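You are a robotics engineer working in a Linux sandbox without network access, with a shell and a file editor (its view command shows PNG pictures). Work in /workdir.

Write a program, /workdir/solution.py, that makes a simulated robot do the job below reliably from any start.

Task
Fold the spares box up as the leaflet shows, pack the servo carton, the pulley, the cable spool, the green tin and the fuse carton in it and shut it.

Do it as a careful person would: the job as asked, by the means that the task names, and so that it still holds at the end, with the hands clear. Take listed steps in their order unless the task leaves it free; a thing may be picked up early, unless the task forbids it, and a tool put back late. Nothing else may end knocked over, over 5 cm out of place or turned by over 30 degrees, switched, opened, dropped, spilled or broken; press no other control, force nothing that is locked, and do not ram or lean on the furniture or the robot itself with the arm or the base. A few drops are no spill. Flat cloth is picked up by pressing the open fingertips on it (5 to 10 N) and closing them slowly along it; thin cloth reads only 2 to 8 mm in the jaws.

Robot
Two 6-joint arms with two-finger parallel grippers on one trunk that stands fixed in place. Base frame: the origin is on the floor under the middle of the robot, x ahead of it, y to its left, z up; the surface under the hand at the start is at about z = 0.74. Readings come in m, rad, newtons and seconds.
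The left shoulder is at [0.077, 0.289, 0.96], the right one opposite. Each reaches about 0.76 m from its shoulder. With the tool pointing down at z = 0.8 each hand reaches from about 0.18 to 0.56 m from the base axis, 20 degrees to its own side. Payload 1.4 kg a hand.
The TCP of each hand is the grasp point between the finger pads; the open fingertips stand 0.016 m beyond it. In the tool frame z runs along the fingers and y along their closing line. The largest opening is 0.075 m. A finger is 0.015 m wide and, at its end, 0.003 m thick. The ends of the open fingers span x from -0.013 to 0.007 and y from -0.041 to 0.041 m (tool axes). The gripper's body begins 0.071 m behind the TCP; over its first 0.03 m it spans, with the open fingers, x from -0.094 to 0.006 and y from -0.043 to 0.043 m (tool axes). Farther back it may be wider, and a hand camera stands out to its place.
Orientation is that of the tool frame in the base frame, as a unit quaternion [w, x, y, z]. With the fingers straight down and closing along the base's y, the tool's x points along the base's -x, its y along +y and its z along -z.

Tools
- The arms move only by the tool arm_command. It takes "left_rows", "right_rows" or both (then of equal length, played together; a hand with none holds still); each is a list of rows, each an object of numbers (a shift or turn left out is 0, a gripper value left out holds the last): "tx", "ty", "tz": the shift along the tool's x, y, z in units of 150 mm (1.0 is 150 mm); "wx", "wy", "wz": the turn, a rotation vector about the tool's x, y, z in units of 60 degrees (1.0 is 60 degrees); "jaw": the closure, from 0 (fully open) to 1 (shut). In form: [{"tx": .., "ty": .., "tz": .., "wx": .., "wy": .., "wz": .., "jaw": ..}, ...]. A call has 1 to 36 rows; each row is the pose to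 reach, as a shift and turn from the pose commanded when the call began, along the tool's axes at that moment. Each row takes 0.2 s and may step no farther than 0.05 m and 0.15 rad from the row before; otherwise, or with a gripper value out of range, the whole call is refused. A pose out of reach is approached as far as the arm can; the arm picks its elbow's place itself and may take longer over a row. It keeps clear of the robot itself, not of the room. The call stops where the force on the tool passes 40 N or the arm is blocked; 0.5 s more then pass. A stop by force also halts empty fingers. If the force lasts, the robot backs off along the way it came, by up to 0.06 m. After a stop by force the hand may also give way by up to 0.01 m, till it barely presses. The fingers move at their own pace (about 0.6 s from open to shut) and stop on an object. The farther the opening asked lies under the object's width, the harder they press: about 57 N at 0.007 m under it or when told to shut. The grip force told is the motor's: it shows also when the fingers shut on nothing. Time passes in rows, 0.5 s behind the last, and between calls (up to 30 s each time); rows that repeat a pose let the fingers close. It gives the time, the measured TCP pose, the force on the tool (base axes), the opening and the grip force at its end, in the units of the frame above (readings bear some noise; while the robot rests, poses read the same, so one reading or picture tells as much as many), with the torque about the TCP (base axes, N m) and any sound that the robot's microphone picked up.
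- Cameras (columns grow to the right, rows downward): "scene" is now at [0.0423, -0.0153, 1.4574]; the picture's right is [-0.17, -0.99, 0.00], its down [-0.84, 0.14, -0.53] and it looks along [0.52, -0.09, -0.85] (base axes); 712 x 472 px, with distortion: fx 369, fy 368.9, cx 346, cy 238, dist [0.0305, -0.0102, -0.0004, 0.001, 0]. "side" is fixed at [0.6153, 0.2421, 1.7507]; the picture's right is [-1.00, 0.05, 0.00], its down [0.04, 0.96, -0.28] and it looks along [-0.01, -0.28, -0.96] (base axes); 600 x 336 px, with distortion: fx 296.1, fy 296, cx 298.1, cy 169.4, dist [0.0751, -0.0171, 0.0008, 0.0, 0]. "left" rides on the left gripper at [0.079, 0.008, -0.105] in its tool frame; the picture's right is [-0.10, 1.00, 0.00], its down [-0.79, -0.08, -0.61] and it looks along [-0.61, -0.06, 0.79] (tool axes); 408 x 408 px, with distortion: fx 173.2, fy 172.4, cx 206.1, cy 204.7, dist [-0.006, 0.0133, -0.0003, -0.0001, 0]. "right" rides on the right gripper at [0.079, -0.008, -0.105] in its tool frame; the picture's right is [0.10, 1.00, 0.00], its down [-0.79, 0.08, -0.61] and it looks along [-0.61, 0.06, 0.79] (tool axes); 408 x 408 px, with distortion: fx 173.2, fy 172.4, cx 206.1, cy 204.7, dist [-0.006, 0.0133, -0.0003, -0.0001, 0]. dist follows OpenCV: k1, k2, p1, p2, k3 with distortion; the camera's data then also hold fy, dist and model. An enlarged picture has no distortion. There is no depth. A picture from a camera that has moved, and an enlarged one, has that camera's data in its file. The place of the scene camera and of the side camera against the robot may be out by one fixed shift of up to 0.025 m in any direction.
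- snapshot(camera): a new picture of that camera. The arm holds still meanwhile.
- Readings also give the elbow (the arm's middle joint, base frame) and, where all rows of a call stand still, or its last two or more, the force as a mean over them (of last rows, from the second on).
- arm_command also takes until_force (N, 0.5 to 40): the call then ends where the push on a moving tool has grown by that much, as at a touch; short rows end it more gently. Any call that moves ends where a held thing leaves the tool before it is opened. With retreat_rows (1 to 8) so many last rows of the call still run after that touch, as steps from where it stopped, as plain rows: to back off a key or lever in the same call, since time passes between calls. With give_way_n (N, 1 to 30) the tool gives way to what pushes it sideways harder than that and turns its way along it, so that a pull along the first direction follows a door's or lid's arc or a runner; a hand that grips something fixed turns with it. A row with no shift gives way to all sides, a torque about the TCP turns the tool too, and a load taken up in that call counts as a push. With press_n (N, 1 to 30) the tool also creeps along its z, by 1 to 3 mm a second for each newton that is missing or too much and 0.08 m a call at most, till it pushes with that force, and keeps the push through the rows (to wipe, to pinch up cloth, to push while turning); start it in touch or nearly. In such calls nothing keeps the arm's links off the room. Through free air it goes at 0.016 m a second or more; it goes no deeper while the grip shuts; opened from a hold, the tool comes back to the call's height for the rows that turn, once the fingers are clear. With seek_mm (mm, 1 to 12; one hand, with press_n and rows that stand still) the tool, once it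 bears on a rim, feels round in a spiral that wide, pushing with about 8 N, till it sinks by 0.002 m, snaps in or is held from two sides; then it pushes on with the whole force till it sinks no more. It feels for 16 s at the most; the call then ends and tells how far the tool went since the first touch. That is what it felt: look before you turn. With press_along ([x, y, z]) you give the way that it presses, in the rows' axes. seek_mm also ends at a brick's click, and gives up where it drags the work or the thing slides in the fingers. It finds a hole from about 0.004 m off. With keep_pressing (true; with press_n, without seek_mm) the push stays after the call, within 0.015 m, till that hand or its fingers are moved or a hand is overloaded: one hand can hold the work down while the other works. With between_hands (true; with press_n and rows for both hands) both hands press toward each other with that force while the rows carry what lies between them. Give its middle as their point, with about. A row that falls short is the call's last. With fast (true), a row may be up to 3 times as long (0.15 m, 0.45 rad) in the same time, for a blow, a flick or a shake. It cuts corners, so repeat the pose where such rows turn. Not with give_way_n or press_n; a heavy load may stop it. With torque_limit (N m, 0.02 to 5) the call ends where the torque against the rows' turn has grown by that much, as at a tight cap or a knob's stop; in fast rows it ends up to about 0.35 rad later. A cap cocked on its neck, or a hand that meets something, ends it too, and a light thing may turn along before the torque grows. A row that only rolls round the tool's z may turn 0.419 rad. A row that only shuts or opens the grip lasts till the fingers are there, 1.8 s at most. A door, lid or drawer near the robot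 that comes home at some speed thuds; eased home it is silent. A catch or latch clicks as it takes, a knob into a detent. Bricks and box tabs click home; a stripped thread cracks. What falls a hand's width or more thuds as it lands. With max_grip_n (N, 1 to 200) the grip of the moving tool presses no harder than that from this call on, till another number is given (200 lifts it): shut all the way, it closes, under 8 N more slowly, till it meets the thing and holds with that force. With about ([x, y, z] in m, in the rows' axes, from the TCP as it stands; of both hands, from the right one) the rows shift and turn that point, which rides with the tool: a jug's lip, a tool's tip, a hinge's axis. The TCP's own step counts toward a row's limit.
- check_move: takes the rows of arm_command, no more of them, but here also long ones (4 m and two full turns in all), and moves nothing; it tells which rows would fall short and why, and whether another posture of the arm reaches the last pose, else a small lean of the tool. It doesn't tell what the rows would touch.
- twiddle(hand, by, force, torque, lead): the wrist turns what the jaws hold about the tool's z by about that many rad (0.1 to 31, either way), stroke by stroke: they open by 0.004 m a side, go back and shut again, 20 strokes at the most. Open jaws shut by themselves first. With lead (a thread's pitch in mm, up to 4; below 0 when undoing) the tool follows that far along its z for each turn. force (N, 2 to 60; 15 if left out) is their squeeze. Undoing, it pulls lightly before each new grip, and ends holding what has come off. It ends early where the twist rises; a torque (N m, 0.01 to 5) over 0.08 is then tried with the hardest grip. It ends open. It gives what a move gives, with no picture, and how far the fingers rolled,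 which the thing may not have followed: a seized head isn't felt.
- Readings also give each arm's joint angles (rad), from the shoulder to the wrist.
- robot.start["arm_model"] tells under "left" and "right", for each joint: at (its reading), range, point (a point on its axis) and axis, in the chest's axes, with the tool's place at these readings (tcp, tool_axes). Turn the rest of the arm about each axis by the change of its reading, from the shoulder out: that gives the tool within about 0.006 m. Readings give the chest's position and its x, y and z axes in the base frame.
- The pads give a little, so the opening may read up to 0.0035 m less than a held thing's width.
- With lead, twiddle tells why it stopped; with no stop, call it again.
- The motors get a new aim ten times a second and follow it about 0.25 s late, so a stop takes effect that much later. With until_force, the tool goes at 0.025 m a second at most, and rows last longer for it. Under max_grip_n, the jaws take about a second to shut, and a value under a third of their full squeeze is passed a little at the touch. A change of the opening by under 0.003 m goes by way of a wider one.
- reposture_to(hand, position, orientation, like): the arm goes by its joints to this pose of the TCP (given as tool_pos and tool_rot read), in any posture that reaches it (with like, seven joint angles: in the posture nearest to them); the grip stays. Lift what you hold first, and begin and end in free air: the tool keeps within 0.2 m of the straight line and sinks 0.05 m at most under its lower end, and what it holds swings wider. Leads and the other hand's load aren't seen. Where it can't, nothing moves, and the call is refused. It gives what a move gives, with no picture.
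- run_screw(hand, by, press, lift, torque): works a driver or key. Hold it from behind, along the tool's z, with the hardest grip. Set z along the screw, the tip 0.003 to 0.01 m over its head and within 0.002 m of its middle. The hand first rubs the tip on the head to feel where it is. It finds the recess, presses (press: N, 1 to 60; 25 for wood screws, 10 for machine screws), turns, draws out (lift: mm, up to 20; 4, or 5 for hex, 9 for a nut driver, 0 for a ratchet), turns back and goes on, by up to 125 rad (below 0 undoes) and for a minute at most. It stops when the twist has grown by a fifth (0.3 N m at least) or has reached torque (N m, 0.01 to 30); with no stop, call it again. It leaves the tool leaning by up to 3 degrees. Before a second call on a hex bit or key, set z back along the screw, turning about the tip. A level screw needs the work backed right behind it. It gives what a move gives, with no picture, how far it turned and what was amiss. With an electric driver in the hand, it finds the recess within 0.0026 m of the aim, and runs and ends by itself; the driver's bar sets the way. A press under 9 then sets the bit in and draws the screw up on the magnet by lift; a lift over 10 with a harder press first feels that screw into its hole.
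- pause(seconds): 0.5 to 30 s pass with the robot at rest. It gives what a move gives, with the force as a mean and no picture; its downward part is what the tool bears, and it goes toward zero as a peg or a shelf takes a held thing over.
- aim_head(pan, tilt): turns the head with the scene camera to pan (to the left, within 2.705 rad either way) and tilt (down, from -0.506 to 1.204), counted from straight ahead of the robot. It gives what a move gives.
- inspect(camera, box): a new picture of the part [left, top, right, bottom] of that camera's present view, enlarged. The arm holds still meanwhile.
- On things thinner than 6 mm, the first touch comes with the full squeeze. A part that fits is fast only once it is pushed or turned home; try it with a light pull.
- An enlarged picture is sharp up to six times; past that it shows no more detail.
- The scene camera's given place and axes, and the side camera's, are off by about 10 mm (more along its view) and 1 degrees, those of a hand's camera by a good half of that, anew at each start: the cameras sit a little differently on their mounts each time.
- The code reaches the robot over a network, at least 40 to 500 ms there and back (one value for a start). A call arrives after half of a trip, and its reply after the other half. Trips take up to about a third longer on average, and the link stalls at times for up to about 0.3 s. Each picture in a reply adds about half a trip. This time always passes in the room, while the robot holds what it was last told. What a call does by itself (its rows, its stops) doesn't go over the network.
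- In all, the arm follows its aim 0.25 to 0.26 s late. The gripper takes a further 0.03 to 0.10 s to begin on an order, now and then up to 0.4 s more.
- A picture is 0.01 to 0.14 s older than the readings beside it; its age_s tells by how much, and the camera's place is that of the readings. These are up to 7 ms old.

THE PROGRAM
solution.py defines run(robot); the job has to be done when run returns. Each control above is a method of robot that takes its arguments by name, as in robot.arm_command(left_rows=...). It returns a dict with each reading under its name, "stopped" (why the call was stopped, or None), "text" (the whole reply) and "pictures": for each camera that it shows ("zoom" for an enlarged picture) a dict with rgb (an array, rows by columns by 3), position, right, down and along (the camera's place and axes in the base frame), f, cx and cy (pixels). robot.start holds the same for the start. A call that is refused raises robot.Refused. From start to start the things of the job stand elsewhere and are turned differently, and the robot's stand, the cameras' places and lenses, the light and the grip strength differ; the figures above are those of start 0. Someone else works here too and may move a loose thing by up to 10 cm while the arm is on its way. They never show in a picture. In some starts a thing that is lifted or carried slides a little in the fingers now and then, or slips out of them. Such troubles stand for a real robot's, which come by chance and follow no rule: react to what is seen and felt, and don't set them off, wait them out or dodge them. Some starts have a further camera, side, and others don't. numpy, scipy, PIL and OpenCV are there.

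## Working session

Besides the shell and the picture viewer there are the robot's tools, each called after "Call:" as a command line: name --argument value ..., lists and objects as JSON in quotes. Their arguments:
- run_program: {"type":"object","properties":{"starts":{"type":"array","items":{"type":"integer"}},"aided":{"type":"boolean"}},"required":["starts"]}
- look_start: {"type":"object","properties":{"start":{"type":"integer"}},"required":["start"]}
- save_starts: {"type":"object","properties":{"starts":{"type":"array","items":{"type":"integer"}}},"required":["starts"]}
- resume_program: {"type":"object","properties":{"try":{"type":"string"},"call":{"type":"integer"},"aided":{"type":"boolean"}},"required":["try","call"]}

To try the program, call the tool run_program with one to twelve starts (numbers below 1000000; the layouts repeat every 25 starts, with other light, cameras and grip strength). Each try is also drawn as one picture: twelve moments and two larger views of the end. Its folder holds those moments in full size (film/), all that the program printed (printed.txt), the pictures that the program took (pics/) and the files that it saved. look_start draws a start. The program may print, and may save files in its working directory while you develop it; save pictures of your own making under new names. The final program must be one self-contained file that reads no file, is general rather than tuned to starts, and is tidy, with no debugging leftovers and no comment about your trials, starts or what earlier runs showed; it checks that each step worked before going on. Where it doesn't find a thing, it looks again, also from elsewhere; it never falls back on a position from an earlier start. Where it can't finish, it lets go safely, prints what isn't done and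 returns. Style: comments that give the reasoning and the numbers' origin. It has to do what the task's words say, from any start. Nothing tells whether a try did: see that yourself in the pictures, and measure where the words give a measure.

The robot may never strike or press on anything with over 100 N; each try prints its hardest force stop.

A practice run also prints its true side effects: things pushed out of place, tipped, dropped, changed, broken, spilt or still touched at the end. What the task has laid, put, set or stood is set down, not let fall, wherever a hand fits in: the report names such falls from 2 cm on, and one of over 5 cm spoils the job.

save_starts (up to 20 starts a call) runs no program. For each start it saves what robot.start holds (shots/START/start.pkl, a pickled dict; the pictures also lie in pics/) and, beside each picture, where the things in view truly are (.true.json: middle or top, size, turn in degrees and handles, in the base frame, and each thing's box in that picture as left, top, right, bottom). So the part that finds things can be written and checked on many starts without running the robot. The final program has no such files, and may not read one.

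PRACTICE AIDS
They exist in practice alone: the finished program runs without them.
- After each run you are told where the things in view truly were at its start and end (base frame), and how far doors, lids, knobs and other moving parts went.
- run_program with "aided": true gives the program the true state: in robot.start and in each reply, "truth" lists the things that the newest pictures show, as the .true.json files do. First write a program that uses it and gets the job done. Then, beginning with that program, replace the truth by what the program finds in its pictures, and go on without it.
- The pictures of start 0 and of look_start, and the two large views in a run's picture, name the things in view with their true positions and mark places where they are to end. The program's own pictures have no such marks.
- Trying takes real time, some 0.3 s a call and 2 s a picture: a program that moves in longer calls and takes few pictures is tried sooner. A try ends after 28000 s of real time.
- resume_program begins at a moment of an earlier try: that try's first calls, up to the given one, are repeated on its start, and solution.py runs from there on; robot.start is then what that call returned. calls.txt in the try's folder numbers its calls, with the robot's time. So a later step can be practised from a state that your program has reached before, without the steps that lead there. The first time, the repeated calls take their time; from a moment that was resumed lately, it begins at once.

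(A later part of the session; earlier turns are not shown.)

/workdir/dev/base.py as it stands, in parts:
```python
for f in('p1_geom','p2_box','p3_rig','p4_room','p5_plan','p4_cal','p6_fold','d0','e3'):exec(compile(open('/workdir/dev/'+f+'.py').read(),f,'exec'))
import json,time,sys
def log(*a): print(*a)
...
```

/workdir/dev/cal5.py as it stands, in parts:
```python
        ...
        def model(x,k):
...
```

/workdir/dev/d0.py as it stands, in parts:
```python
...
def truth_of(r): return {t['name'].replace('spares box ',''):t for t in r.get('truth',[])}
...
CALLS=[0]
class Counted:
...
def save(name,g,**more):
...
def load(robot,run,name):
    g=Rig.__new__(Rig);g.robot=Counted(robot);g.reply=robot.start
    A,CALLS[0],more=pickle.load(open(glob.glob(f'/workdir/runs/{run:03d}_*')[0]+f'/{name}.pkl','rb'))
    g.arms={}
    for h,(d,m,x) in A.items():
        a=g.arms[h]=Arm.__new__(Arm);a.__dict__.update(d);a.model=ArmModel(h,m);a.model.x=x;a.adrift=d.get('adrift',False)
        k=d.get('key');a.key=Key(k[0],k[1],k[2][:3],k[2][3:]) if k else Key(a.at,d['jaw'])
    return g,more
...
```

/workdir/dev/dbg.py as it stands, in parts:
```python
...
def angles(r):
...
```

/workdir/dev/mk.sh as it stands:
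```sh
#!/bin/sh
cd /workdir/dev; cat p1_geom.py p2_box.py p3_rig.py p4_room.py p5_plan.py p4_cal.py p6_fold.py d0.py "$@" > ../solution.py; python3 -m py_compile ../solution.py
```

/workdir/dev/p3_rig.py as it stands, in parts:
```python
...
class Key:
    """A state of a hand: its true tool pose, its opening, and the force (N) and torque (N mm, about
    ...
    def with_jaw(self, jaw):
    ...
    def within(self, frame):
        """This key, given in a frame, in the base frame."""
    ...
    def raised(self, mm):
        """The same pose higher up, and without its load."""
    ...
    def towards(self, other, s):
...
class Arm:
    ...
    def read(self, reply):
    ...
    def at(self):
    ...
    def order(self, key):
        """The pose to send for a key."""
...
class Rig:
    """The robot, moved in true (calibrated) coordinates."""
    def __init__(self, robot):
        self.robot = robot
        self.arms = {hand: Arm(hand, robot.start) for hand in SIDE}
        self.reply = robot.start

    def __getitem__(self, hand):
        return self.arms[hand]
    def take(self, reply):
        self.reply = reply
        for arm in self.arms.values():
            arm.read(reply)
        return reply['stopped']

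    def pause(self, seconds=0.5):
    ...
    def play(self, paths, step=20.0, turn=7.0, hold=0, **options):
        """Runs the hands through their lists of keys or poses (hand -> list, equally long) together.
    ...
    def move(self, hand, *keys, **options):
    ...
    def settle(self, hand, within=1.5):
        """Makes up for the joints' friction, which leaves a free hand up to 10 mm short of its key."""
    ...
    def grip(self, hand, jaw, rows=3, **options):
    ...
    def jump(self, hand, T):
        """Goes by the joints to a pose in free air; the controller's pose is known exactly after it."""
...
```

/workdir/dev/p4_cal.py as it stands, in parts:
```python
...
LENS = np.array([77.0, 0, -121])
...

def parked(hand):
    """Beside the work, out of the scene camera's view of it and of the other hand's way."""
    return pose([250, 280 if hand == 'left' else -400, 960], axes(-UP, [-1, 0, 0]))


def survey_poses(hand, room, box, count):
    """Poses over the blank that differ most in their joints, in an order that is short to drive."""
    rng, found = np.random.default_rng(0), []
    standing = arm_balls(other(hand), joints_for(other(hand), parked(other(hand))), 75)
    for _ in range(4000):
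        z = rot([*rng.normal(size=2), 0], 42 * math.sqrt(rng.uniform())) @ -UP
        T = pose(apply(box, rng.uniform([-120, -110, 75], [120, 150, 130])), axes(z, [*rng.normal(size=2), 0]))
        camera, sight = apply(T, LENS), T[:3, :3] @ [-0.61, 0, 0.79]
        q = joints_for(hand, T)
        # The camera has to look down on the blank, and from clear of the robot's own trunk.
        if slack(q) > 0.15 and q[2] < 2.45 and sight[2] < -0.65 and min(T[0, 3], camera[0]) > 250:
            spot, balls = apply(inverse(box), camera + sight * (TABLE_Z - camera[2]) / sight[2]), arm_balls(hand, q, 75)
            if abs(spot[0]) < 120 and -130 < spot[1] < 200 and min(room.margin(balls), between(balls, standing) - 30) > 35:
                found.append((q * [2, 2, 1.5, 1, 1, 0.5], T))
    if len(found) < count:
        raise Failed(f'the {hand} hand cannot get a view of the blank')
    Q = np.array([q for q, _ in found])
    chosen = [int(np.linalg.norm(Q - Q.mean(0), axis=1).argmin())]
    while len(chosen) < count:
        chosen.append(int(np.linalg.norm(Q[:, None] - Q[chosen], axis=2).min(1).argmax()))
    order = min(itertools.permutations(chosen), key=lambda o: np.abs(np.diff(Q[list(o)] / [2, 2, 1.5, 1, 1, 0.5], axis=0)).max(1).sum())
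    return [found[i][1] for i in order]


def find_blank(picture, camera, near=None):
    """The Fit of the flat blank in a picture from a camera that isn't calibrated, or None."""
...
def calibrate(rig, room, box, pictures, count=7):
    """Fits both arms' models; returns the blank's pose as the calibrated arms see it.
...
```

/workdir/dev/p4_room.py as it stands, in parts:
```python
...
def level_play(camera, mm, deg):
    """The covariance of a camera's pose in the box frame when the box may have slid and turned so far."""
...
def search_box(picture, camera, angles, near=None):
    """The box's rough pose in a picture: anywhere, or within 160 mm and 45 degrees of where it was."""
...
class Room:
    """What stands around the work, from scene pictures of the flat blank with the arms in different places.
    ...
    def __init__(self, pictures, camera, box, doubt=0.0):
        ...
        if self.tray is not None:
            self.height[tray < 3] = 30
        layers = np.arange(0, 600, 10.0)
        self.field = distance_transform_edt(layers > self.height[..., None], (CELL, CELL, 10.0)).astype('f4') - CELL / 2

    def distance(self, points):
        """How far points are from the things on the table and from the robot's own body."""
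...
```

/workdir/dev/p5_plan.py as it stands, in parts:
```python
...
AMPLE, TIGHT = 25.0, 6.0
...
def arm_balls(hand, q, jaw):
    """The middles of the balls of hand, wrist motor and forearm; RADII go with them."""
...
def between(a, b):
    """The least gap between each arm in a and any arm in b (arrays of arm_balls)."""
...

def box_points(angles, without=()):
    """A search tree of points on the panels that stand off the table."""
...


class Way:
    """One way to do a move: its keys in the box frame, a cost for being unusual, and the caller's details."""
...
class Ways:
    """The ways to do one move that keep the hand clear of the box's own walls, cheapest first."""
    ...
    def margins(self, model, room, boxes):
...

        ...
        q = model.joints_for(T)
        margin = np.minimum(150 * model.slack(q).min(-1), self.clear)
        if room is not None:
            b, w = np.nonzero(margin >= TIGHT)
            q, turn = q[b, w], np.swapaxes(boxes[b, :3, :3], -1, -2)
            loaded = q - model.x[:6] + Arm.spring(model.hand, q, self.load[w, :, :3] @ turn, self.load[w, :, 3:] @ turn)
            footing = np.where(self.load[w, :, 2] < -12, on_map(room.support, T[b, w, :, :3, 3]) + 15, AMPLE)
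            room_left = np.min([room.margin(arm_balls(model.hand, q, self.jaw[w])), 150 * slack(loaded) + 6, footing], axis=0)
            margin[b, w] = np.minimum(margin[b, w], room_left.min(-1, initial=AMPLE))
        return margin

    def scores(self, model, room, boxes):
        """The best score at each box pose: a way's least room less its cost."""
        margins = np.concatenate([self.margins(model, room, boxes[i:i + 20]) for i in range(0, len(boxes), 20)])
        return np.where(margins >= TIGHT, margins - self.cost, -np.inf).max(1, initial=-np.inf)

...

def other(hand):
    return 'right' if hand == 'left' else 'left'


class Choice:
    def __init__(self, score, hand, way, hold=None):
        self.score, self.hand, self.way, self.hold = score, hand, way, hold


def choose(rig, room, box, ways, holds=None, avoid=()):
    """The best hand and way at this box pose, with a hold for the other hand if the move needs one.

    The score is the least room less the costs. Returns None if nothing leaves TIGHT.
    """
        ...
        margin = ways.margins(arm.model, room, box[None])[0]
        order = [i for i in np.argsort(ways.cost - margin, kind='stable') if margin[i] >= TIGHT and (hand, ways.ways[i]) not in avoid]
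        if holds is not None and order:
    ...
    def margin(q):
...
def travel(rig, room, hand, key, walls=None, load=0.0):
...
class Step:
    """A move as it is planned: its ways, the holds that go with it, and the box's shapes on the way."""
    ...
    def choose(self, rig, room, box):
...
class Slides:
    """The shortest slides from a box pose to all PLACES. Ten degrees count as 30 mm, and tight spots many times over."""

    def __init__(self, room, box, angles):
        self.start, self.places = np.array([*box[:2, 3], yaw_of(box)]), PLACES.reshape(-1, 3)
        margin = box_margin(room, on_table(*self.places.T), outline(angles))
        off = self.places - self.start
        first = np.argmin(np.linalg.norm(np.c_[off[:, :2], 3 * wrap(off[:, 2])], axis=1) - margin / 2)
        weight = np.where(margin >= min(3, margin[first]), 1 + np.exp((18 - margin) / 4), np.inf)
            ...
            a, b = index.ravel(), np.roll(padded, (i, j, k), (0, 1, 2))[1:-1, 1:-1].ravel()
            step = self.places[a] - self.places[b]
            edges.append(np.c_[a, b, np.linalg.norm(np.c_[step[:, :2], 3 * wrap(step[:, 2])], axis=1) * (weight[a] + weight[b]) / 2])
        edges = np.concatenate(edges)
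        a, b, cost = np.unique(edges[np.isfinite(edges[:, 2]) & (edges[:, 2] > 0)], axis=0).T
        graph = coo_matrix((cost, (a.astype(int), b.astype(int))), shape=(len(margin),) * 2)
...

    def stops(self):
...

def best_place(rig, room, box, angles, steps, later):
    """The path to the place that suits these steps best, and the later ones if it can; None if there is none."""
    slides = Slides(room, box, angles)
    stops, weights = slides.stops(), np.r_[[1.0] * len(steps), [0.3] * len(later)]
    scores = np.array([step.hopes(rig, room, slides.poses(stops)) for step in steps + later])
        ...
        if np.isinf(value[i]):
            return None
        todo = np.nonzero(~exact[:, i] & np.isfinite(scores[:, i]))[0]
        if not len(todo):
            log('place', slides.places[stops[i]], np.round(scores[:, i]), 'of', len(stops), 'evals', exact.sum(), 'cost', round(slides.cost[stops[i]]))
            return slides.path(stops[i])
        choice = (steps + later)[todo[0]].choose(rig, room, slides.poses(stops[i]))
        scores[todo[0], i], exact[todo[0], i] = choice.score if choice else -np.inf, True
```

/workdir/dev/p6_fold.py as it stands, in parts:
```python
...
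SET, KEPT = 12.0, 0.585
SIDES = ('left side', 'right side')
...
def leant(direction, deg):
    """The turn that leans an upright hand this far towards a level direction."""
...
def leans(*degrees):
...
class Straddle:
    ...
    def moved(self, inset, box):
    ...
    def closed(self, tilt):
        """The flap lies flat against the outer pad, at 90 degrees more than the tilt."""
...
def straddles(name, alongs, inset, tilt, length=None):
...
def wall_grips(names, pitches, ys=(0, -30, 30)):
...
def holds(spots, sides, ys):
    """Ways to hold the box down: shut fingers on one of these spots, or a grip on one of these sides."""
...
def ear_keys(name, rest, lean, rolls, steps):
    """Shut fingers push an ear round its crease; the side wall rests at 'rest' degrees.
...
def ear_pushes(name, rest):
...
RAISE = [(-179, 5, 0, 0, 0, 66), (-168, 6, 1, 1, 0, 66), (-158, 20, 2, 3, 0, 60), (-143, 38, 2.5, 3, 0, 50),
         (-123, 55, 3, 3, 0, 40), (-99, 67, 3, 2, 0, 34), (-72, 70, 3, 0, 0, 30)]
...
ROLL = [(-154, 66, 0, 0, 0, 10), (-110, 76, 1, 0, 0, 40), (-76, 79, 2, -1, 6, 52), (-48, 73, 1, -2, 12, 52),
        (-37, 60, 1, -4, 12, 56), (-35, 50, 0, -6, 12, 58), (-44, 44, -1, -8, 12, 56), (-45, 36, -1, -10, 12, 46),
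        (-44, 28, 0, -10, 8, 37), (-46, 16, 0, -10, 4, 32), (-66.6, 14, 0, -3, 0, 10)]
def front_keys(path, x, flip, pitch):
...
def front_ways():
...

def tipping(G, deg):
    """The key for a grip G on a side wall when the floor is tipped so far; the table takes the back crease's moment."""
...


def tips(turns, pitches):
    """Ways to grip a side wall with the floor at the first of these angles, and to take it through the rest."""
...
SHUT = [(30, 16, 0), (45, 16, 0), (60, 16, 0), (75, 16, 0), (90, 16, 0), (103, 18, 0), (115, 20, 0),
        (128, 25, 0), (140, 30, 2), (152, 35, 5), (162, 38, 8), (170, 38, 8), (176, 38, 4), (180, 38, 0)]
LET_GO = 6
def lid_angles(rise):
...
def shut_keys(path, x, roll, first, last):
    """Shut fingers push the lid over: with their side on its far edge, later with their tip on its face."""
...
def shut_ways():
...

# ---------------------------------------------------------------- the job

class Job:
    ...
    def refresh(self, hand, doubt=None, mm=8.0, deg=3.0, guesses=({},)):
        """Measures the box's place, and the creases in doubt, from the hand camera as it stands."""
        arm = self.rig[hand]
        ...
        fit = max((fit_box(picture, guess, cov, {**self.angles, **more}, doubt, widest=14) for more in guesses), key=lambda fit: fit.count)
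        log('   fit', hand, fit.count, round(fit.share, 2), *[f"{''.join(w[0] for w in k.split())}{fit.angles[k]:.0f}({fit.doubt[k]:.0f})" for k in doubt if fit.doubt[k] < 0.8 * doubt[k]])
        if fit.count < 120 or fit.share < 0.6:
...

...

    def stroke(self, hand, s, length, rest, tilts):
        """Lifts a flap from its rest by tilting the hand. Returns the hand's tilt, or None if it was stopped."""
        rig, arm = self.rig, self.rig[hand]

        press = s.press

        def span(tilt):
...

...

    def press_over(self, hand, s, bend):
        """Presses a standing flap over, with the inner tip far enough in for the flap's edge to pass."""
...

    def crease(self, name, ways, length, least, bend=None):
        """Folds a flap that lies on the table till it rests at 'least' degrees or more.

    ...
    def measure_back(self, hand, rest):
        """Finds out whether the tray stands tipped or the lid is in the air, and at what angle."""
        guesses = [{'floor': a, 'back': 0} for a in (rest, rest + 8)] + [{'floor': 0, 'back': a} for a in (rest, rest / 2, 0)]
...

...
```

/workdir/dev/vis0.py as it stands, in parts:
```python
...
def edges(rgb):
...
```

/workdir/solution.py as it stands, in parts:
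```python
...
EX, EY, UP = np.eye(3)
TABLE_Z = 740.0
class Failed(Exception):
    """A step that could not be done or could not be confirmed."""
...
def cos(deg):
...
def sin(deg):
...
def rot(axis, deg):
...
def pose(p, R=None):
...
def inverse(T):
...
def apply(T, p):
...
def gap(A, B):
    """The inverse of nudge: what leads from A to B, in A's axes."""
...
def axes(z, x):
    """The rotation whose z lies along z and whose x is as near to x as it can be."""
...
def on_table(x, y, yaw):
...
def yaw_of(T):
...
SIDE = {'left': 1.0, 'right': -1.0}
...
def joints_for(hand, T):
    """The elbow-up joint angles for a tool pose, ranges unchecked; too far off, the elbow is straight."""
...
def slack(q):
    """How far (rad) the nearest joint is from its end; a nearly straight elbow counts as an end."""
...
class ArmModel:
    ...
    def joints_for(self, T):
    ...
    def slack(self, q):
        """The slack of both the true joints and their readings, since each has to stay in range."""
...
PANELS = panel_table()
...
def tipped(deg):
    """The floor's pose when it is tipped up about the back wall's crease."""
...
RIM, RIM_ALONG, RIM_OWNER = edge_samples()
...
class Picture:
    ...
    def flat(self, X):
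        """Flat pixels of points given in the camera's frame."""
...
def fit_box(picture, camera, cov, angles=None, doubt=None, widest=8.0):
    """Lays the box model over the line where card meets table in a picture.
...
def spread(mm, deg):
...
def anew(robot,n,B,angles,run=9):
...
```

```bash
cd /workdir/dev; cp p6_fold.py old/p6_ctx6.py; python3 - <<'E'
s=open('p5_plan.py').read()
s=s.replace('''        margins = np.concatenate([self.margins(model, room, boxes[i:i + 20]) for i in range(0, len(boxes), 20)])
''','''        parts = np.array_split(boxes, min(len(boxes), 1 + len(boxes) * self.jaw.size // 20000))
        margins = np.concatenate([self.margins(model, room, part) for part in parts])
''')
s=s.replace('''            room_left = np.min([room.margin(arm_balls(model.hand, q, self.jaw[w])), 150 * slack(loaded) + 6, footing], axis=0)
''','''            balls = arm_balls(model.hand, q, self.jaw[w])
            room_left = np.min([room.margin(balls), between(balls, PARKED[other(model.hand)]) - 12, 150 * slack(loaded) + 6, footing], axis=0)
''')
s=s.replace('''        margin = np.minimum(150 * model.slack(q).min(-1), self.clear)
        if room is not None:
            b, w = np.nonzero(margin >= TIGHT)
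''','''        margin = np.minimum(150 * model.slack(q).min(-1), self.clear)
        b, w = np.nonzero(margin >= TIGHT)
        if room is not None and len(b):
''')
s=s.replace('''def other(hand):
    return 'right' if hand == 'left' else 'left'


''','')
s=s.replace('''def box_points(''','''def other(hand):
    return 'right' if hand == 'left' else 'left'


def parked(hand):
    """Beside the work, out of the scene camera's view of it and of the other hand's way."""
    return pose([250, 280, 960] if hand == 'left' else [230, -480, 970], axes(-UP, [-1, 0, 0]))


PARKED = {hand: arm_balls(hand, joints_for(hand, parked(hand)), 75) for hand in SIDE}


def box_points(''')
s=s.replace('''if margin[i] >= TIGHT and (hand, ways.ways[i]) not in avoid]''','''if margin[i] >= TIGHT]''')
s=s.replace("def choose(rig, room, box, ways, holds=None, avoid=()):","def choose(rig, room, box, ways, holds=None):")
s=s.replace('''    def __init__(self, room, box, angles):
        self.start''','''    def __init__(self, rig, room, box, angles, grips):
        self.start''')
s=s.replace('''        off = self.places - self.start
''','''        free = margin > -10
        reach = np.max([grips.scores(arm.model, room, on_table(*self.places[free].T)) for arm in rig.arms.values()], axis=0)
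        margin[free] = np.clip(reach + 4, -30, margin[free])
        off = self.places - self.start
''')
s=s.replace('''            step = self.places[a] - self.places[b]
''','''            a, b = a[a != b], b[a != b]
            step = self.places[a] - self.places[b]
''').replace("edges[np.isfinite(edges[:, 2]) & (edges[:, 2] > 0)]","edges[np.isfinite(edges[:, 2])]")
s=s.replace('''def best_place(rig, room, box, angles, steps, later):''','''def best_place(rig, room, slides, steps, later):''').replace('''    slides = Slides(room, box, angles)
''','')
s=s.replace("log('place', slides.places[stops[i]], np.round(scores[:, i]), 'of', len(stops), 'evals', exact.sum(), 'cost', round(slides.cost[stops[i]]))","log('place', ints(slides.places[stops[i]]), ints(scores[:, i]), 'evals', exact.sum(), 'cost', round(slides.cost[stops[i]]))")
open('p5_plan.py','w').write(s)

s=open('p4_cal.py').read()
a=s.index('def parked');b=s.index('    if len(found) < count:')
s=s[:a]+'''def survey_poses(hand, room, box, count):
    """Poses that look down on the blank and differ most in their joints, in an order that is short to drive."""
    rng, found = np.random.default_rng(0), []
    for _ in range(4000):
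        R = axes(rot([*rng.normal(size=2), 0], 42 * math.sqrt(rng.uniform())) @ -UP, [*rng.normal(size=2), 0])
        sight, spot = R @ [-0.61, 0, 0.79], apply(box, rng.uniform([-110, -120, 0], [110, 190, 0]))
        camera = spot + sight * (rng.uniform(75, 130) + (R @ LENS)[2]) / min(sight[2], -0.65)
        T = pose(camera - R @ LENS, R)
        q = joints_for(hand, T)
        if slack(q) > 0.15 and q[2] < 2.45 and sight[2] < -0.65 and min(T[0, 3], camera[0], spot[0] + 30) > 240:
            balls = arm_balls(hand, q, 75)
            if min(room.margin(balls), between(balls, PARKED[other(hand)]) - 30) > 35:
                found.append((q * [2, 2, 1.5, 1, 1, 0.5], T))
'''+s[b:]
open('p4_cal.py','w').write(s)

s=open('p3_rig.py').read()
s=s.replace('''        self.reply = robot.start

''','''        self.reply, self.clicks = robot.start, 0

''').replace('''        self.reply = reply
        for arm''','''        self.reply = reply
        self.clicks += sum(line.count('click') for line in reply['text'].splitlines() if line.startswith('heard'))
        for arm''')
open('p3_rig.py','w').write(s)

s=open('p6_fold.py').read()
s=s[:s.index('# ---------------------------------------------------------------- the job')]
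s=s.replace('''def tipping(G, deg):''','''def top_presses():
    """Shut fingers on the wall top, which drives the inner wall's tabs into their slots."""
    for x, (deg, direction), roll in itertools.product((0, -45, 45), leans(15), range(0, 360, 45)):
        key = Key(pose([x, -73, 47 + 5 * sin(deg)], leant(direction, deg) @ axes(-UP, [cos(roll), sin(roll), 0])), 0, -20 * UP)
        # The fingers' 10 mm long ends are surest to meet the 9 mm wide top if they lie across it.
        yield Way([key.raised(45), key], 0.03 * abs(x) + 0.3 * deg + 2 * abs(cos(roll)))


def slide_grips(angles, pitches, ys):
    tip = angles.get('floor', 0)
    names = [name for name in SIDES if angles.get(name, 0) > 55]
    ways = [Way([Key(tipped(tip) @ G, 30).raised(70), Key(tipped(tip) @ G, 30)], 0.15 * abs(pitch - tip) + 0.03 * abs(y))
            for G, pitch, y in wall_grips(names, tip + np.array(pitches), ys)]
    return Ways(ways, box_points({}))


def viewpoints(spot, distance):
    """Ways for a hand camera to look at a spot, 12 degrees off the fingers' direction, where they hide nothing."""
    for (deg, direction), roll in itertools.product(leans(18, 36, 52), range(0, 360, 30)):
        R = leant(direction, deg) @ axes(-UP, [cos(roll), sin(roll), 0])
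        sight = R @ [-sin(12), 0, cos(12)]
        yield Way([Key(pose(spot - distance * sight - R @ LENS, R), 75)], 30 * (1 + sight[2]))


def tipping(G, deg):''')
s+='''EARS = tuple(f'{hand} {end} ear' for end in ('front', 'back') for hand in SIDE)
TUCKS = ('left wing', 'right wing', 'flap')
TIP_TURNS = (0, 38, 76, 40)
# The angles that each move is expected to leave; those of exactly 90 degrees are held by the tabs.
LEAVES = {**{name: {name: 80} for name in SIDES}, **{name: {name: 88} for name in EARS}, **{name: {name: 95} for name in TUCKS},
          'top': {'top': 25}, 'front': dict.fromkeys(('front', 'top', 'inner', *SIDES, *EARS[:2]), 90), 'tabs': {},
          'back': {'floor': 33, 'back': 0}, 'floor': {'floor': 0, 'back': 33}, 'lid': {'back': 90, 'lid': 90}}


def plan_step(name, angles):
    """The Step for a move when the box's creases stand at these angles."""
    walls, nothing = box_points(angles), box_points({})
    if name in SIDES:
        return Step(Ways(straddles(name, (0,), 24, 34, 45), box_points(angles, [name])), None, *[{**angles, name: a} for a in (0, 60, 120)])
    if name in EARS:
        side = PANELS[name][0]
        across, away = PANELS[side][2][0], PANELS[name][2][1]
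        spots = [(-across * x, -away * y) for x, y in ((40, 30), (0, 30), (70, -10), (-40, 40))]
        spots += [(x, y) for x in (-60, 60) for y in (-120, 110, 200)]
        return Step(Ways(ear_pushes(name, angles[side]), box_points(angles, [name])),
                    Ways(holds(spots, [s for s in SIDES if s != side], (0, -35, 35)), walls), angles)
    if name == 'top':
        return Step(Ways(straddles(name, (0, -25, 25, -92, 92), 19, 37), box_points(angles, ['top', 'inner'])), None, angles)
    if name == 'front':
        spots = [(x, y) for y in (35, 15, 50) for x in (0, -40, 40, -75, 75)]
        return Step(Ways(front_ways(), box_points(angles, ['front', 'top', 'inner', *EARS[:2]])),
                    Ways(holds(spots, SIDES, (35, 10)), walls), angles, {**angles, 'front': 70})
    if name == 'tabs':
        return Step(Ways(top_presses(), nothing), None, angles)
    if name == 'back':
        return Step(Ways(tips(TIP_TURNS, range(20, 61, 8)), nothing), None, *[{**angles, 'floor': a, 'back': 0} for a in TIP_TURNS[:3]])
    if name in TUCKS:
        alongs = (0, -40, 40) if name == 'flap' else (205, 220, 190)
        return Step(Ways(straddles(name, alongs, 32, 34, 37), box_points(angles, [name])), None, angles)
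    if name == 'floor':
        return Step(Ways(tips((angles['floor'], 0), (0, 15, 30, 45)), nothing), None, angles, {**angles, **LEAVES[name]})
    lids = [{**angles, **lid_angles(rise)} for rise in (33, 70, SHUT[LET_GO][0], 150)]
    return Step(Ways(shut_ways(), nothing), Ways(holds([], SIDES, (-35, -15)), box_points(lids[2])), *lids)
'''
open('p6_fold.py','w').write(s)
E
cat > p7_job.py <<'E'


# ---------------------------------------------------------------- the job

# A step that scores this much is done where the box stands.
EASY = 14.0


class Job:
    def __init__(self, rig):
        self.rig, self.angles = rig, {}
        self.box = self.room = self.scene = None

    # ------------------------------------------------------------ looking

    def look_round(self):
        """Finds the blank, calibrates the arms and the scene camera on it, and maps the room."""
        rig = self.rig
        rig.take(rig.robot.aim_head(pan=0.0, tilt=1.0))
        pictures = [rig.picture('scene')]
        rig.play({hand: [Key(parked(hand), 75)] for hand in SIDE}, step=40, hold=1)
        camera, why = pictures[0].told, 'the blank is not in view'
        for _ in range(4):
            pictures.append(rig.picture('scene'))
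            before = find_blank(pictures[-1], camera)
            if before is None:
                continue
            box = camera @ inverse(before.camera)
            box = on_table(*box[:2, 3], yaw_of(box))
            # Till the camera is calibrated, things may stand 35 mm from where they seem to.
            self.room = Room(pictures, camera, box, doubt=35)
            try:
                self.box = calibrate(rig, self.room, box, pictures)
            except Failed as failure:
                why = str(failure)
                log('FAILED', why)
                self.park()
                continue
            pictures.append(rig.picture('scene'))
            after = fit_box(pictures[-1], before.camera, spread(25, 1.5), widest=5)
            corners = [pictures[-1].flat(apply(inverse(fit.camera), RIM[::100])) for fit in (before, after)]
            if after.share > 0.7 and np.abs(corners[0] - corners[1]).max() < 2.5:
                self.scene = self.box @ after.camera
                self.room = Room(pictures, self.scene, self.box)
                return
            why = 'the blank was moved meanwhile'
            log('FAILED', why)
        raise Failed(why)

    def refresh(self, hand, doubt=None, guesses=({},), mm=8.0, deg=3.0):
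        """Measures the box's place, and the creases in doubt, from the hand camera as it stands."""
        arm = self.rig[hand]
        camera, picture = arm.camera, self.rig.picture(hand)
        doubt = {**{k: 6.0 for k, a in self.angles.items() if a and a != 90}, **(doubt or {})}

        def best_fit(box):
            guess = inverse(box) @ camera
            cov = level_play(guess, mm, deg) + spread(1.0, 0.4)
            return max((fit_box(picture, guess, cov, {**self.angles, **more}, doubt, widest=14) for more in guesses), key=lambda fit: fit.count)

        fit = best_fit(self.box)
        if fit.share < 0.75:
            box = search_box(picture, camera, self.angles, self.box)
            fit = max(fit, fit if box is None else best_fit(box), key=lambda fit: fit.count)
        seen = camera @ inverse(fit.camera)
        # Keep the spot under the fingers exact when the pose is laid flat on the table.
        spot = apply(inverse(seen), [*arm.at[:2, 3], TABLE_Z])
        log('   fit', hand, fit.count, round(fit.share, 2), f'dz{spot[2]:.1f}', *[f"{''.join(w[0] for w in k.split())}{fit.angles[k]:.0f}({fit.doubt[k]:.0f})" for k in doubt if fit.doubt[k] < 0.8 * doubt[k]])
        if fit.count < 120 or fit.share < 0.55:
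            raise Failed('the box does not look as it should')
        self.box = on_table(*(arm.at[:3, 3] - rot(UP, yaw_of(seen)) @ spot)[:2], yaw_of(seen))
        log('   box', self.box[:2, 3], round(yaw_of(self.box), 1))
        return fit

    def view(self, spot, distance):
        """Brings a hand camera to look at a spot (in the box frame); returns that hand."""
        choice = choose(self.rig, self.room, self.box, Ways(viewpoints(np.asarray(spot, float), distance), box_points(self.angles)))
        if choice is None:
            raise Failed('no hand can get a view there')
        self.park(other(choice.hand))
        self.go(choice.hand, choice.way.keys[0].within(self.box))
        return choice.hand

    def relocate(self):
        """Finds the box with the scene camera, and measures it anew from above."""
        picture = self.rig.picture('scene')
        for near in (self.box, None):
            box = search_box(picture, self.scene, self.angles, near)
            if box is not None:
                self.box = box
                hand = self.view([0, 50, 0], 330)
                try:
                    return self.measure(hand)
                except Failed:
                    self.park()
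        raise Failed('the box cannot be found')

    def measure(self, hand):
        """Measures every crease that is free to move and can be made out, trying several shapes where it may have sprung."""
        if 'back' in self.angles and self.angles['back'] < 90:
            self.measure_back(hand, 33)
        elif 'top' in self.angles and self.angles.get('front') != 90:
            self.measure_front(hand)
        doubt = {name: 15.0 for name, angle in self.angles.items() if angle != 90 and name in (*SIDES, *EARS, *TUCKS)}
        fit = self.refresh(hand, doubt)
        self.angles.update({name: max(0.0, fit.angles[name]) for name in doubt if fit.doubt[name] < 4})

    def measure_front(self, hand):
        shapes = ((0, 25, 0), (15, 30, 0), (35, 32, 0), (55, 40, 10), (55, 55, 45), (75, 70, 80), (89, 80, 100))
        names = ('front', 'top', 'inner')
        fit = self.refresh(hand, dict.fromkeys(names, 12), [dict(zip(names, shape)) for shape in shapes])
        self.angles.update({name: max(0.0, fit.angles[name]) for name in names})

    def measure_back(self, hand, rest):
        """Finds out whether the tray stands tipped or the lid is in the air, and at what angle."""
        guesses = [{'floor': a, 'back': 0} for a in (rest, rest + 8)] + [{'floor': 0, 'back': a} for a in (rest, rest / 2, 0)]
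        fit = self.refresh(hand, {'floor': 8, 'back': 8}, guesses)
        bend = max(fit.angles['floor'] + fit.angles['back'], 0)
        self.angles.update({'floor': bend, 'back': 0} if fit.angles['floor'] > 12 else {'floor': 0, 'back': bend})

    # ------------------------------------------------------------ getting about

    def go(self, hand, key, load=0.0):
        walls, back = box_points(self.angles), inverse(np.eye(4) if self.box is None else self.box)
        travel(self.rig, self.room, hand, key, lambda points: walls.query(apply(back, points))[0], load)

    def park(self, *hands):
        for hand in hands or SIDE:
            if np.abs(gap(self.rig[hand].key.T, parked(hand))[:3]).max() > 10:
                self.go(hand, Key(parked(hand)))

    def clear(self):
        """Lets go of whatever the hands touch, lifts them off the work and parks them."""
        for hand, arm in self.rig.arms.items():
            height = arm.at[2, 3] - TABLE_Z
            if height < 110:
                key = Key(arm.at, min(75.0, arm.width + 25) if arm.width > 1 else 0)
                self.rig.move(hand, key, key, key, key.raised(min(80, 120 - height)), step=12, hold=1)
        self.park()

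    def begin(self, choice, doubt=None):
        """Brings the hand over its work and looks at it, with the other one parked or holding the box."""
        rig, hand, helper, planned = self.rig, choice.hand, other(choice.hand), self.box

        def look(which):
            fit = self.refresh(which, doubt)
            if np.linalg.norm(apply(self.box, RIM[::100]) - apply(planned, RIM[::100]), axis=1).max() > 45:
                raise Failed('the box is not where it was')
            return fit

        if choice.hold is None:
            self.park(helper)
        else:
            self.park(hand)
            self.go(helper, choice.hold.keys[0].within(self.box))
            look(helper)
            key = choice.hold.keys[1].within(self.box)
            if key.jaw:
                stopped = (rig.move(helper, key.raised(60), key.raised(0)) or rig.grip(helper, 0, 5, max_grip_n=200)
                           or rig.move(helper, key.with_jaw(0), hold=1))
            else:
                stopped = rig.move(helper, key.raised(60), key.raised(8), key.raised(0), key, step=14, hold=1)
            T(self, helper, 'holds')
            if stopped:
                raise Failed(f'the {helper} hand could not take hold of the box')
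        self.go(hand, choice.way.keys[0].within(self.box))
        return look(hand)

    def let_go(self, choice):
        helper = other(choice.hand)
        key = self.rig[helper].key.raised(0)
        jaw = choice.hold.keys[1].jaw
        self.rig.move(helper, key, *[key.with_jaw(jaw)] * 3, key.raised(75).with_jaw(jaw))

    def slide(self, path):
        """Drags the box by a side wall along these poses, taking a new grip where an arm's range ends."""
        rig, grips = self.rig, slide_grips(self.angles, (0, -15, 15, -30, 30), (0, -30, 30))
        while len(path) > 1:
            best = None
            for hand, arm in rig.arms.items():
                margins = np.minimum.accumulate(grips.margins(arm.model, self.room, path))
                values = np.where(margins >= TIGHT, margins - grips.cost + 4 * np.arange(len(path))[:, None], -np.inf)
                values[0], values[-1] = -np.inf, values[-1] + 8
                end, way = np.unravel_index(values.argmax(), values.shape)
                if values[end, way] > (best.score if best else -np.inf):
                    best, last = Choice(values[end, way], hand, grips.ways[way]), end
            if best is None:
                raise Failed('no hand can slide the box on')
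            hand, G = best.hand, best.way.keys[1].T
            self.begin(best)
            stopped = (rig.move(hand, Key(self.box @ G, 30).raised(50), Key(self.box @ G, 30)) or rig.grip(hand, 0, 5, max_grip_n=40)
                       or rig.move(hand, *[Key(box @ G, 0) for box in path[1:last + 1]], step=12, turn=4, hold=1))
            T(self, hand, f'slid {last}/{len(path) - 1}')
            if stopped:
                raise Failed('the box would not slide')
            self.box, path = path[last], path[last:]
            rig.move(hand, *[Key(self.box @ G, 30)] * 3, Key(self.box @ G).raised(70), hold=1)
            self.refresh(hand)

    def next_move(self, names, later):
        """The easiest of these moves and how to do it; the box is slid to a better place first if that helps."""
        steps = {name: plan_step(name, self.angles) for name in names}

        def easiest():
            choices = {name: step.choose(self.rig, self.room, self.box) for name, step in steps.items()}
            name = max(names, key=lambda name: choices[name].score if choices[name] else -np.inf)
            return name, choices[name]

        name, choice = easiest()
        if (choice is None or choice.score < EASY) and any(self.angles.get(side, 0) > 55 for side in SIDES):
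            ahead, then = dict(self.angles), []
            for group in (names, *later):
                then += [plan_step(name, ahead) for name in group if group is not names]
                for done in group:
                    ahead.update(LEAVES[done])
            slides = Slides(self.rig, self.room, self.box, self.angles, slide_grips(self.angles, (0, -30, 30), (0,)))
            path, score = best_place(self.rig, self.room, slides, list(steps.values()), then)
            if path is not None and (choice is None or score > choice.score + 2):
                self.slide(path)
                name, choice = easiest()
        if choice is None:
            raise Failed(f'no hand can get at the {name}')
        log('==', name, choice.hand, round(choice.score), 'cost', round(choice.way.cost, 1), choice.hold and (round(choice.hold.cost, 1), choice.hold.keys[1].jaw), 't', round(self.rig.reply['time_s']))
        return name, choice

    def work(self, names, *later):
        """Does these moves in any order. After a failure the hands are cleared and the box is measured anew."""
        todo, failures, lost = list(names), 0, False
        while todo:
            try:
                if lost:
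                    self.clear()
                    self.relocate()
                    lost = False
                name, choice = self.next_move(todo, later)
                self.do(name, choice)
                todo.remove(name)
            except Failed as failure:
                failures, lost = failures + 1, True
                log('FAILED', failure, changes(self.rig.reply))
                if failures > 3 + len(names):
                    raise

    def do(self, name, choice):
        if name in SIDES:
            self.crease(name, choice, 45, 77.5, 145)
        elif name in TUCKS:
            self.crease(name, choice, 35.2 if name == 'flap' else 36.2, *TUCK[name])
        elif name in EARS:
            self.ear(name, choice)
        elif name == 'top':
            self.crease(name, choice, 50.4, 22)
        else:
            {'front': self.front, 'tabs': self.tabs, 'back': self.back, 'floor': self.lay_down, 'lid': self.shut}[name](choice)

    # ------------------------------------------------------------ folding

E
python3 - <<'E'
o=open('/workdir/dev/old/p6_ctx6.py').read()
a=o.index('    def stroke(');b=o.index('    def crease(')
t=o[a:b].replace("        rig, arm = self.rig, self.rig[hand]\n\n        press = s.press\n","        rig, arm, press = self.rig, self.rig[hand], s.press\n")
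t+='''    def crease(self, name, choice, length, least, bend=None):
        """Folds a flap that lies on the table till it rests at 'least' degrees or more.

        With a bend, it is stood up and then pressed over that far, which has to be done at least once.
        """
        rig, hand, s = self.rig, choice.hand, choice.way.straddle
        creases = {name: 15, 'inner': 10} if name == 'top' else {name: 15}
        self.angles.setdefault(name, 0.0)
        fit, presses = self.begin(choice, creases), 0
        for _ in range(14):
            self.angles.update({k: max(0.0, fit.angles[k]) for k in creases})
            rest = self.angles[name] + 0.87 * self.angles['inner'] if name == 'top' else self.angles[name]
            log('  rest', round(rest), changes(rig.reply))
            # Pressing it over again adds less each time, so the demand eases.
            if rest >= least - 2 * max(presses - 1, 0) and (presses or not bend):
                return
            if bend and rest > 50:
                s = s.moved(min(length, 71 - length * cos(rest)), self.box)
                rig.move(hand, s.key(0, 75, press=0, above=55), s.key(0, 75, press=0, above=20))
                self.press_over(hand, s, bend)
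                self.angles[name], presses = bend * KEPT, presses + 1
            else:
                s = s.moved(min(68.5 - length * cos(rest), 75 - length), self.box)
                rig.move(hand, s.key(-3, 75, press=0, above=20))
                # While the flap is flat, only the pad's last 3 mm bear on it, so that stroke is short. The
                # wall top shares its bend with the inner wall, and needs a long one to keep any of it.
                tilts = (0, 3, 6, 10, 14, 18) if rest < 6 else (2, 8, 13, 19, 25, 30)
                tilt = self.stroke(hand, s, length, rest, tilts if bend else (*tilts, tilts[-1] / 2 + 18, 37)) or 0
                if not tilt:
                    s.press = max(15.0, s.press - 3)
                self.angles[name] = min(rest + 15, 45) if bend else self.angles[name] + 8
                # Under about 25 degrees of rest, closing the jaws only drags the box along.
                if bend and tilt and rest > 22 and not rig.move(hand, s.closed(30), s.closed(34), step=3, hold=2):
                    self.angles[name] = 60
                if tilt and (self.angles[name] == 60 or not bend):
                    rig.pause(SET / 2)
                    T(self, hand, 'held')
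                rig.move(hand, s.key(tilt, 75, press=8), s.key(tilt / 3, 75, press=0, above=3))
            rig.move(hand, s.key(0, 75, press=0, above=70), hold=1)
            fit = self.refresh(hand, creases, [{}, {name: rest}])
        raise Failed(f'the {name} would not fold')

    def ear(self, name, choice):
        rig, hand, side = self.rig, choice.hand, PANELS[name][0]
        self.angles.setdefault(name, 0.0)
        self.angles[side] = min(self.begin(choice).angles[side], 89)
        keys = [key.within(self.box) for key in ear_keys(name, self.angles[side], choice.way.lean, choice.way.rolls, 10)[0]]
        stopped = rig.move(hand, keys[0].raised(50), *keys, hold=1)
        T(self, hand, 'bent')
        if stopped or rig[hand].lag > 18:
            raise Failed(f'the {name} jammed')
        rig.settle(hand, 2.5)
        rig.pause(SET)
        T(self, hand, 'held')
        rig.move(hand, keys[9].raised(0), keys[8].raised(0), keys[8].raised(60), hold=1)
        self.let_go(choice)
        fit = self.refresh(hand, {name: 15}, [{name: angle} for angle in (88, 45, 0)])
        T(self, hand, 'left')
        # An ear that is well in hardly shows against the card behind it.
        self.angles[name] = fit.angles[name] if fit.doubt[name] < 5 else 88
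        if self.angles[name] < 65:
            raise Failed(f'the {name} sprang back')

    def front(self, choice):
        """Raises the front wall, and rolls its top and the inner wall over the ears."""
        rig, hand, arm, shape = self.rig, choice.hand, self.rig[choice.hand], choice.way.shape
        self.begin(choice)
        for _ in range(3):
            if self.angles.get('front', 0) >= 27:
                break
            keys = [key.within(self.box) for key in front_keys(RAISE, *shape)]
            rig.move(hand, keys[0].raised(50), keys[0], step=12, hold=1, max_grip_n=200)
            rig.settle(hand)
            if rig.move(hand, *keys[1:], step=6, hold=1):
                raise Failed('the front wall would not rise')
            T(self, hand, 'lift')
            rig.pause(SET / 2)
            start = front_keys(ROLL, *shape)[0].within(self.box)
            rig.move(hand, *[key.raised(0).with_jaw(30) for key in keys[-2:3:-1]], keys[4].raised(50).with_jaw(30), start.raised(30), hold=1)
            self.measure_front(hand)
            T(self, hand, 'lifted')
        else:
            raise Failed('the front wall would not stay up')
        keys = [key.within(self.box) for key in front_keys(ROLL, *shape)]
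        rig.move(hand, keys[0].raised(30), keys[0], step=12, hold=1, max_grip_n=200)
        rig.settle(hand)
        for k, key in enumerate(keys[1:8]):
            if rig.move(hand, key, step=8, hold=1):
                raise Failed('the front wall would not roll')
            T(self, hand, f'key {k + 1}')
        for _ in range(4):
            rig.move(hand, *keys[8:10], step=6, hold=1)
            short = arm.at[2, 3] - keys[9].T[2, 3]
            T(self, hand, 'down')
            rig.move(hand, keys[10] if short < 8 else keys[10].raised(short), step=4, hold=2)
            T(self, hand, 'closed')
            if short < 8:
                break
            rig.move(hand, keys[8].raised(short - 12), step=6)
        rig.grip(hand, 0, 8)
        T(self, hand, 'pinched')
        # Front wall, ears and inner wall together are 9 mm thick.
        doubled = 6 < arm.width < 12
        rig.grip(hand, 30, 3)
        rig.move(hand, arm.key.raised(70), hold=1)
        self.let_go(choice)
        T(self, hand, 'left')
        if not doubled:
            raise Failed('the inner wall did not go down')
        self.angles.update(LEAVES['front'])

    def tabs(self, choice):
        rig, hand = self.rig, choice.hand
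        self.begin(choice)
        key = choice.way.keys[1].within(self.box)
        rig.move(hand, key.raised(14), hold=1)
        rig.settle(hand)
        rig.move(hand, key.raised(3), *[key.raised(0).towards(key, s) for s in (0.25, 0.5, 0.75, 1)], step=4, hold=4)
        T(self, hand, 'pressed')
        rig.move(hand, key.raised(0), key.raised(60), hold=1)
        if rig.clicks < 2:
            raise Failed('the tabs did not click home')

    def tip(self, choice, turns):
        """Takes the tray through these angles by a side wall. It may turn in the pinch; then it is put back."""
        rig, hand, G = self.rig, choice.hand, choice.way.G
        self.begin(choice)
        key = tipping(G, turns[0]).with_jaw(30).within(self.box)
        rig.move(hand, key.raised(50), key.raised(0), hold=1)
        rig.settle(hand, 2.5)
        rig.grip(hand, 0, 6, max_grip_n=200)
        for start, deg in zip(turns, turns[1:]):
            rig.move(hand, *[tipping(G, a).within(self.box) for a in np.linspace(start, deg, 9)[1:]], turn=5, hold=1)
            T(self, hand, f'tipped {deg}')
            self.angles.update({'floor': deg, 'back': 0})
            if deg == max(turns):
                rig.pause(SET)
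            elif deg > start:
                reached = self.refresh(hand, {'floor': 10}, [{'floor': deg * part} for part in (1, 0.6, 0.2)]).angles['floor']
                if reached < deg - 8:
                    rig.move(hand, *[tipping(G, a).within(self.box) for a in np.linspace(deg, deg - reached, 4)], turn=5)
                    break
        key = rig[hand].key.raised(0)
        rig.move(hand, key, *[key.with_jaw(30)] * 3, key.raised(70).with_jaw(30), hold=1)
        self.measure_back(hand, 33)
        T(self, hand, 'left')

    def back(self, choice):
        """Bends the back wall's crease by tipping the tray up. It stays tipped, with the lid flat on the table."""
        if not self.angles.get('floor'):
            self.tip(choice, TIP_TURNS)
        if not self.angles['floor']:
            raise Failed('the back wall would not stay bent')

    def lay_down(self, choice):
        if self.angles['floor']:
            self.tip(choice, (self.angles['floor'], 0))
        if self.angles['floor']:
            raise Failed('the box would not stand level')

    def shut(self, choice):
        rig, hand = self.rig, choice.hand
        log('shut', choice.way.shape)
        self.begin(choice, {'back': 8})
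        rest = self.angles['back']
        keys = [key.within(self.box) for key in shut_keys([(rest, 16, 14), *SHUT], *choice.way.shape)]
        rig.move(hand, keys[0].raised(0), hold=1)
        rig.settle(hand, 2.5)
        for k, key in enumerate(keys[1:]):
            rig.move(hand, key, step=10, hold=1)
            peek(rig, hand)
            T(self, hand, f'shut {SHUT[k][0]}')
            if k == LET_GO:
                rig.pause(SET / 2)
                self.let_go(choice)
                self.angles.update(lid_angles(SHUT[k][0]))
                self.park(other(hand))
                peek(rig, hand)
                T(self, hand, 'alone')
        for f in (5, 10):
            rig.move(hand, Key(keys[-1].T, 0, -f * UP), hold=2)
            peek(rig, hand)
            T(self, hand, f'press {f}')
        rig.pause(SET)
        rig.move(hand, keys[-1].raised(0), keys[-1].raised(70), step=8, hold=1)
        for _ in range(3):
            peek(rig, hand)
            T(self, hand, 'left')
            rig.pause(5)


TUCK = {'left wing': (86, 165), 'right wing': (86, 165), 'flap': (86, 165)}
'''
open('/workdir/dev/p7_job.py','a').write(t)
s=open('/workdir/dev/p5_plan.py').read()
s=s.replace("""if it can; None if there is none.\"\"\"""","""if it can, and its best score.\"\"\"""")
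s=s.replace("""            return None
        todo =""","""            break
        todo =""").replace("            return slides.path(stops[i])\n","            return slides.path(stops[i]), scores[:len(steps), i].max()\n")
s=s.rstrip('\n')+"\n    return None, -np.inf\n"
open('/workdir/dev/p5_plan.py','w').write(s)
E
cat > e3.py <<'E'
def peek(g,h):
    r=g.robot.inspect(camera=h,box=[90,90,330,310])
    if 'truth' in r: g.reply=dict(g.reply,truth=r['truth'])
LAST={}
def changes(r):
    T=truth_of(r);o=[]
    for n,t in T.items():
        if 'now' in t and abs(t['now']-LAST.get(n,0))>=2: LAST[n]=t['now'];o.append(f"{''.join(w[0] for w in n.split())}={t['now']:.0f}")
    if 'spares box' in T:
        b=T['spares box'];v=np.r_[np.array(b['centre'])*1000,b['yaw'],b['tilt']]
        if np.abs(v-LAST.get('box',0)).max()>=2: LAST['box']=v;o.append('box '+ints(v))
    return ' '.join(o)
def ints(v): return '('+' '.join(f'{x:.0f}' for x in v)+')'
def T(j,h,tag):
    g=j.rig;a=g[h];I=inverse(j.box)
    log(CALLS[0],tag,'at'+ints(apply(I,a.at[:3,3])),'lag'+ints(I[:3,:3]@(a.key.T-a.at)[:3,3]),'w%.1f'%a.width,'F'+ints(I[:3,:3]@a.force),changes(g.reply),(g.reply['stopped'] or '')[:70])
def keep(name,j,**m):
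    d={k:v for k,v in j.__dict__.items() if k not in('rig','room','more')}
    room={k:v for k,v in j.room.__dict__.items() if k!='field'}
    save(name,j.rig,job=d,room=room,clicks=j.rig.clicks,**m)
def load_room(d):
    r=Room.__new__(Room);r.__dict__.update(d);r.raise_field();return r
def job(robot,run,start,name):
    g,m=load(robot,f'{run:03d}_start{start}',name);j=Job(g);j.__dict__.update(m['job']);j.room=load_room(m['room']);g.clicks=m['clicks'];j.more=m;return j,g
def resync(j):
    """after a replay: take the arms as they are"""
    g=j.rig;g.take(g.robot.start)
    for h,a in g.arms.items():
        a.sent=a.told;a.key=Key(a.at,a.width);a.trim=np.zeros(6);g.jump(h,pose(UP*max(0,830-a.at[2,3]))@a.at)
    j.park();j.relocate();log('resync',{k:round(v) for k,v in j.angles.items()})
def guarded(f):
    def run(robot):
        try: f(robot)
        except Exception as e:
            import traceback;log('CRASH',''.join(l for l in traceback.format_exc().splitlines(True) if '~' not in l and '^' not in l)[-700:])
    return run
E
python3 - <<'E'
s=open('/workdir/dev/d0.py').read()
s=s.replace("glob.glob(f'/workdir/runs/{run:03d}_*')[0]+f'/{name}.pkl'","f'/workdir/runs/{run}/{name}.pkl'")
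open('/workdir/dev/d0.py','w').write(s)
s=open('/workdir/dev/p4_room.py').read()
s=s.replace("""            self.height[tray < 3] = 30
        layers""","""            self.height[tray < 3] = 30
        self.raise_field()

    def raise_field(self):
        layers""")
open('/workdir/dev/p4_room.py','w').write(s)
E
cat > e2.py <<'E'
PHASES=[SIDES,EARS,('top',),('front',),('tabs',),('back',),TUCKS,('floor',),('lid',)]
def chain_from(j,k0,k1=99):
    for k,ph in list(enumerate(PHASES))[k0:k1]:
        j.work(ph,*PHASES[k+1:k+3]);keep(f'ph{k}',j)
@guarded
def run(robot):
    j=Job(Rig(Counted(robot)))
    j.look_round();keep('cal',j)
    chain_from(j,0)
E
sed -i 's/p6_fold.py d0.py/p6_fold.py p7_job.py d0.py/' mk.sh; sed -i "s/'p6_fold','d0'/'p6_fold','p7_job','d0'/" base.py; ./mk.sh e3.py e2.py; python3 -m pyflakes ../solution.py 2>&1 | head
```

```text
python3.13: No module named pyflakes
```

```bash
cd /workdir/dev
cat > lg.sh <<'E'
#!/bin/sh
# lg.sh run_start [width]
d=$(ls -d /workdir/runs/$1* | tail -1); cat $d/log.txt | grep -v '^   box\|^blank' | sed 's/  */ /g' | cut -c1-${2:-170}
E
cat > sm.sh <<'E'
#!/bin/sh
# one line per try of a run
for d in /workdir/runs/$1_*; do echo "$(basename $d): $(grep '^==\|^FAILED\|^CRASH\|Failed\|Error\|^place\|^DONE' $d/log.txt | sed 's/^== //; s/ cost .* t / t/; s/) (.*/)/; s/left /L/; s/right /R/; s/ left / l/; s/ right / r/' | cut -c1-${2:-70} | tr '\n' '|')"; done
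E
chmod +x sm.sh
```

```text
(no output)
```

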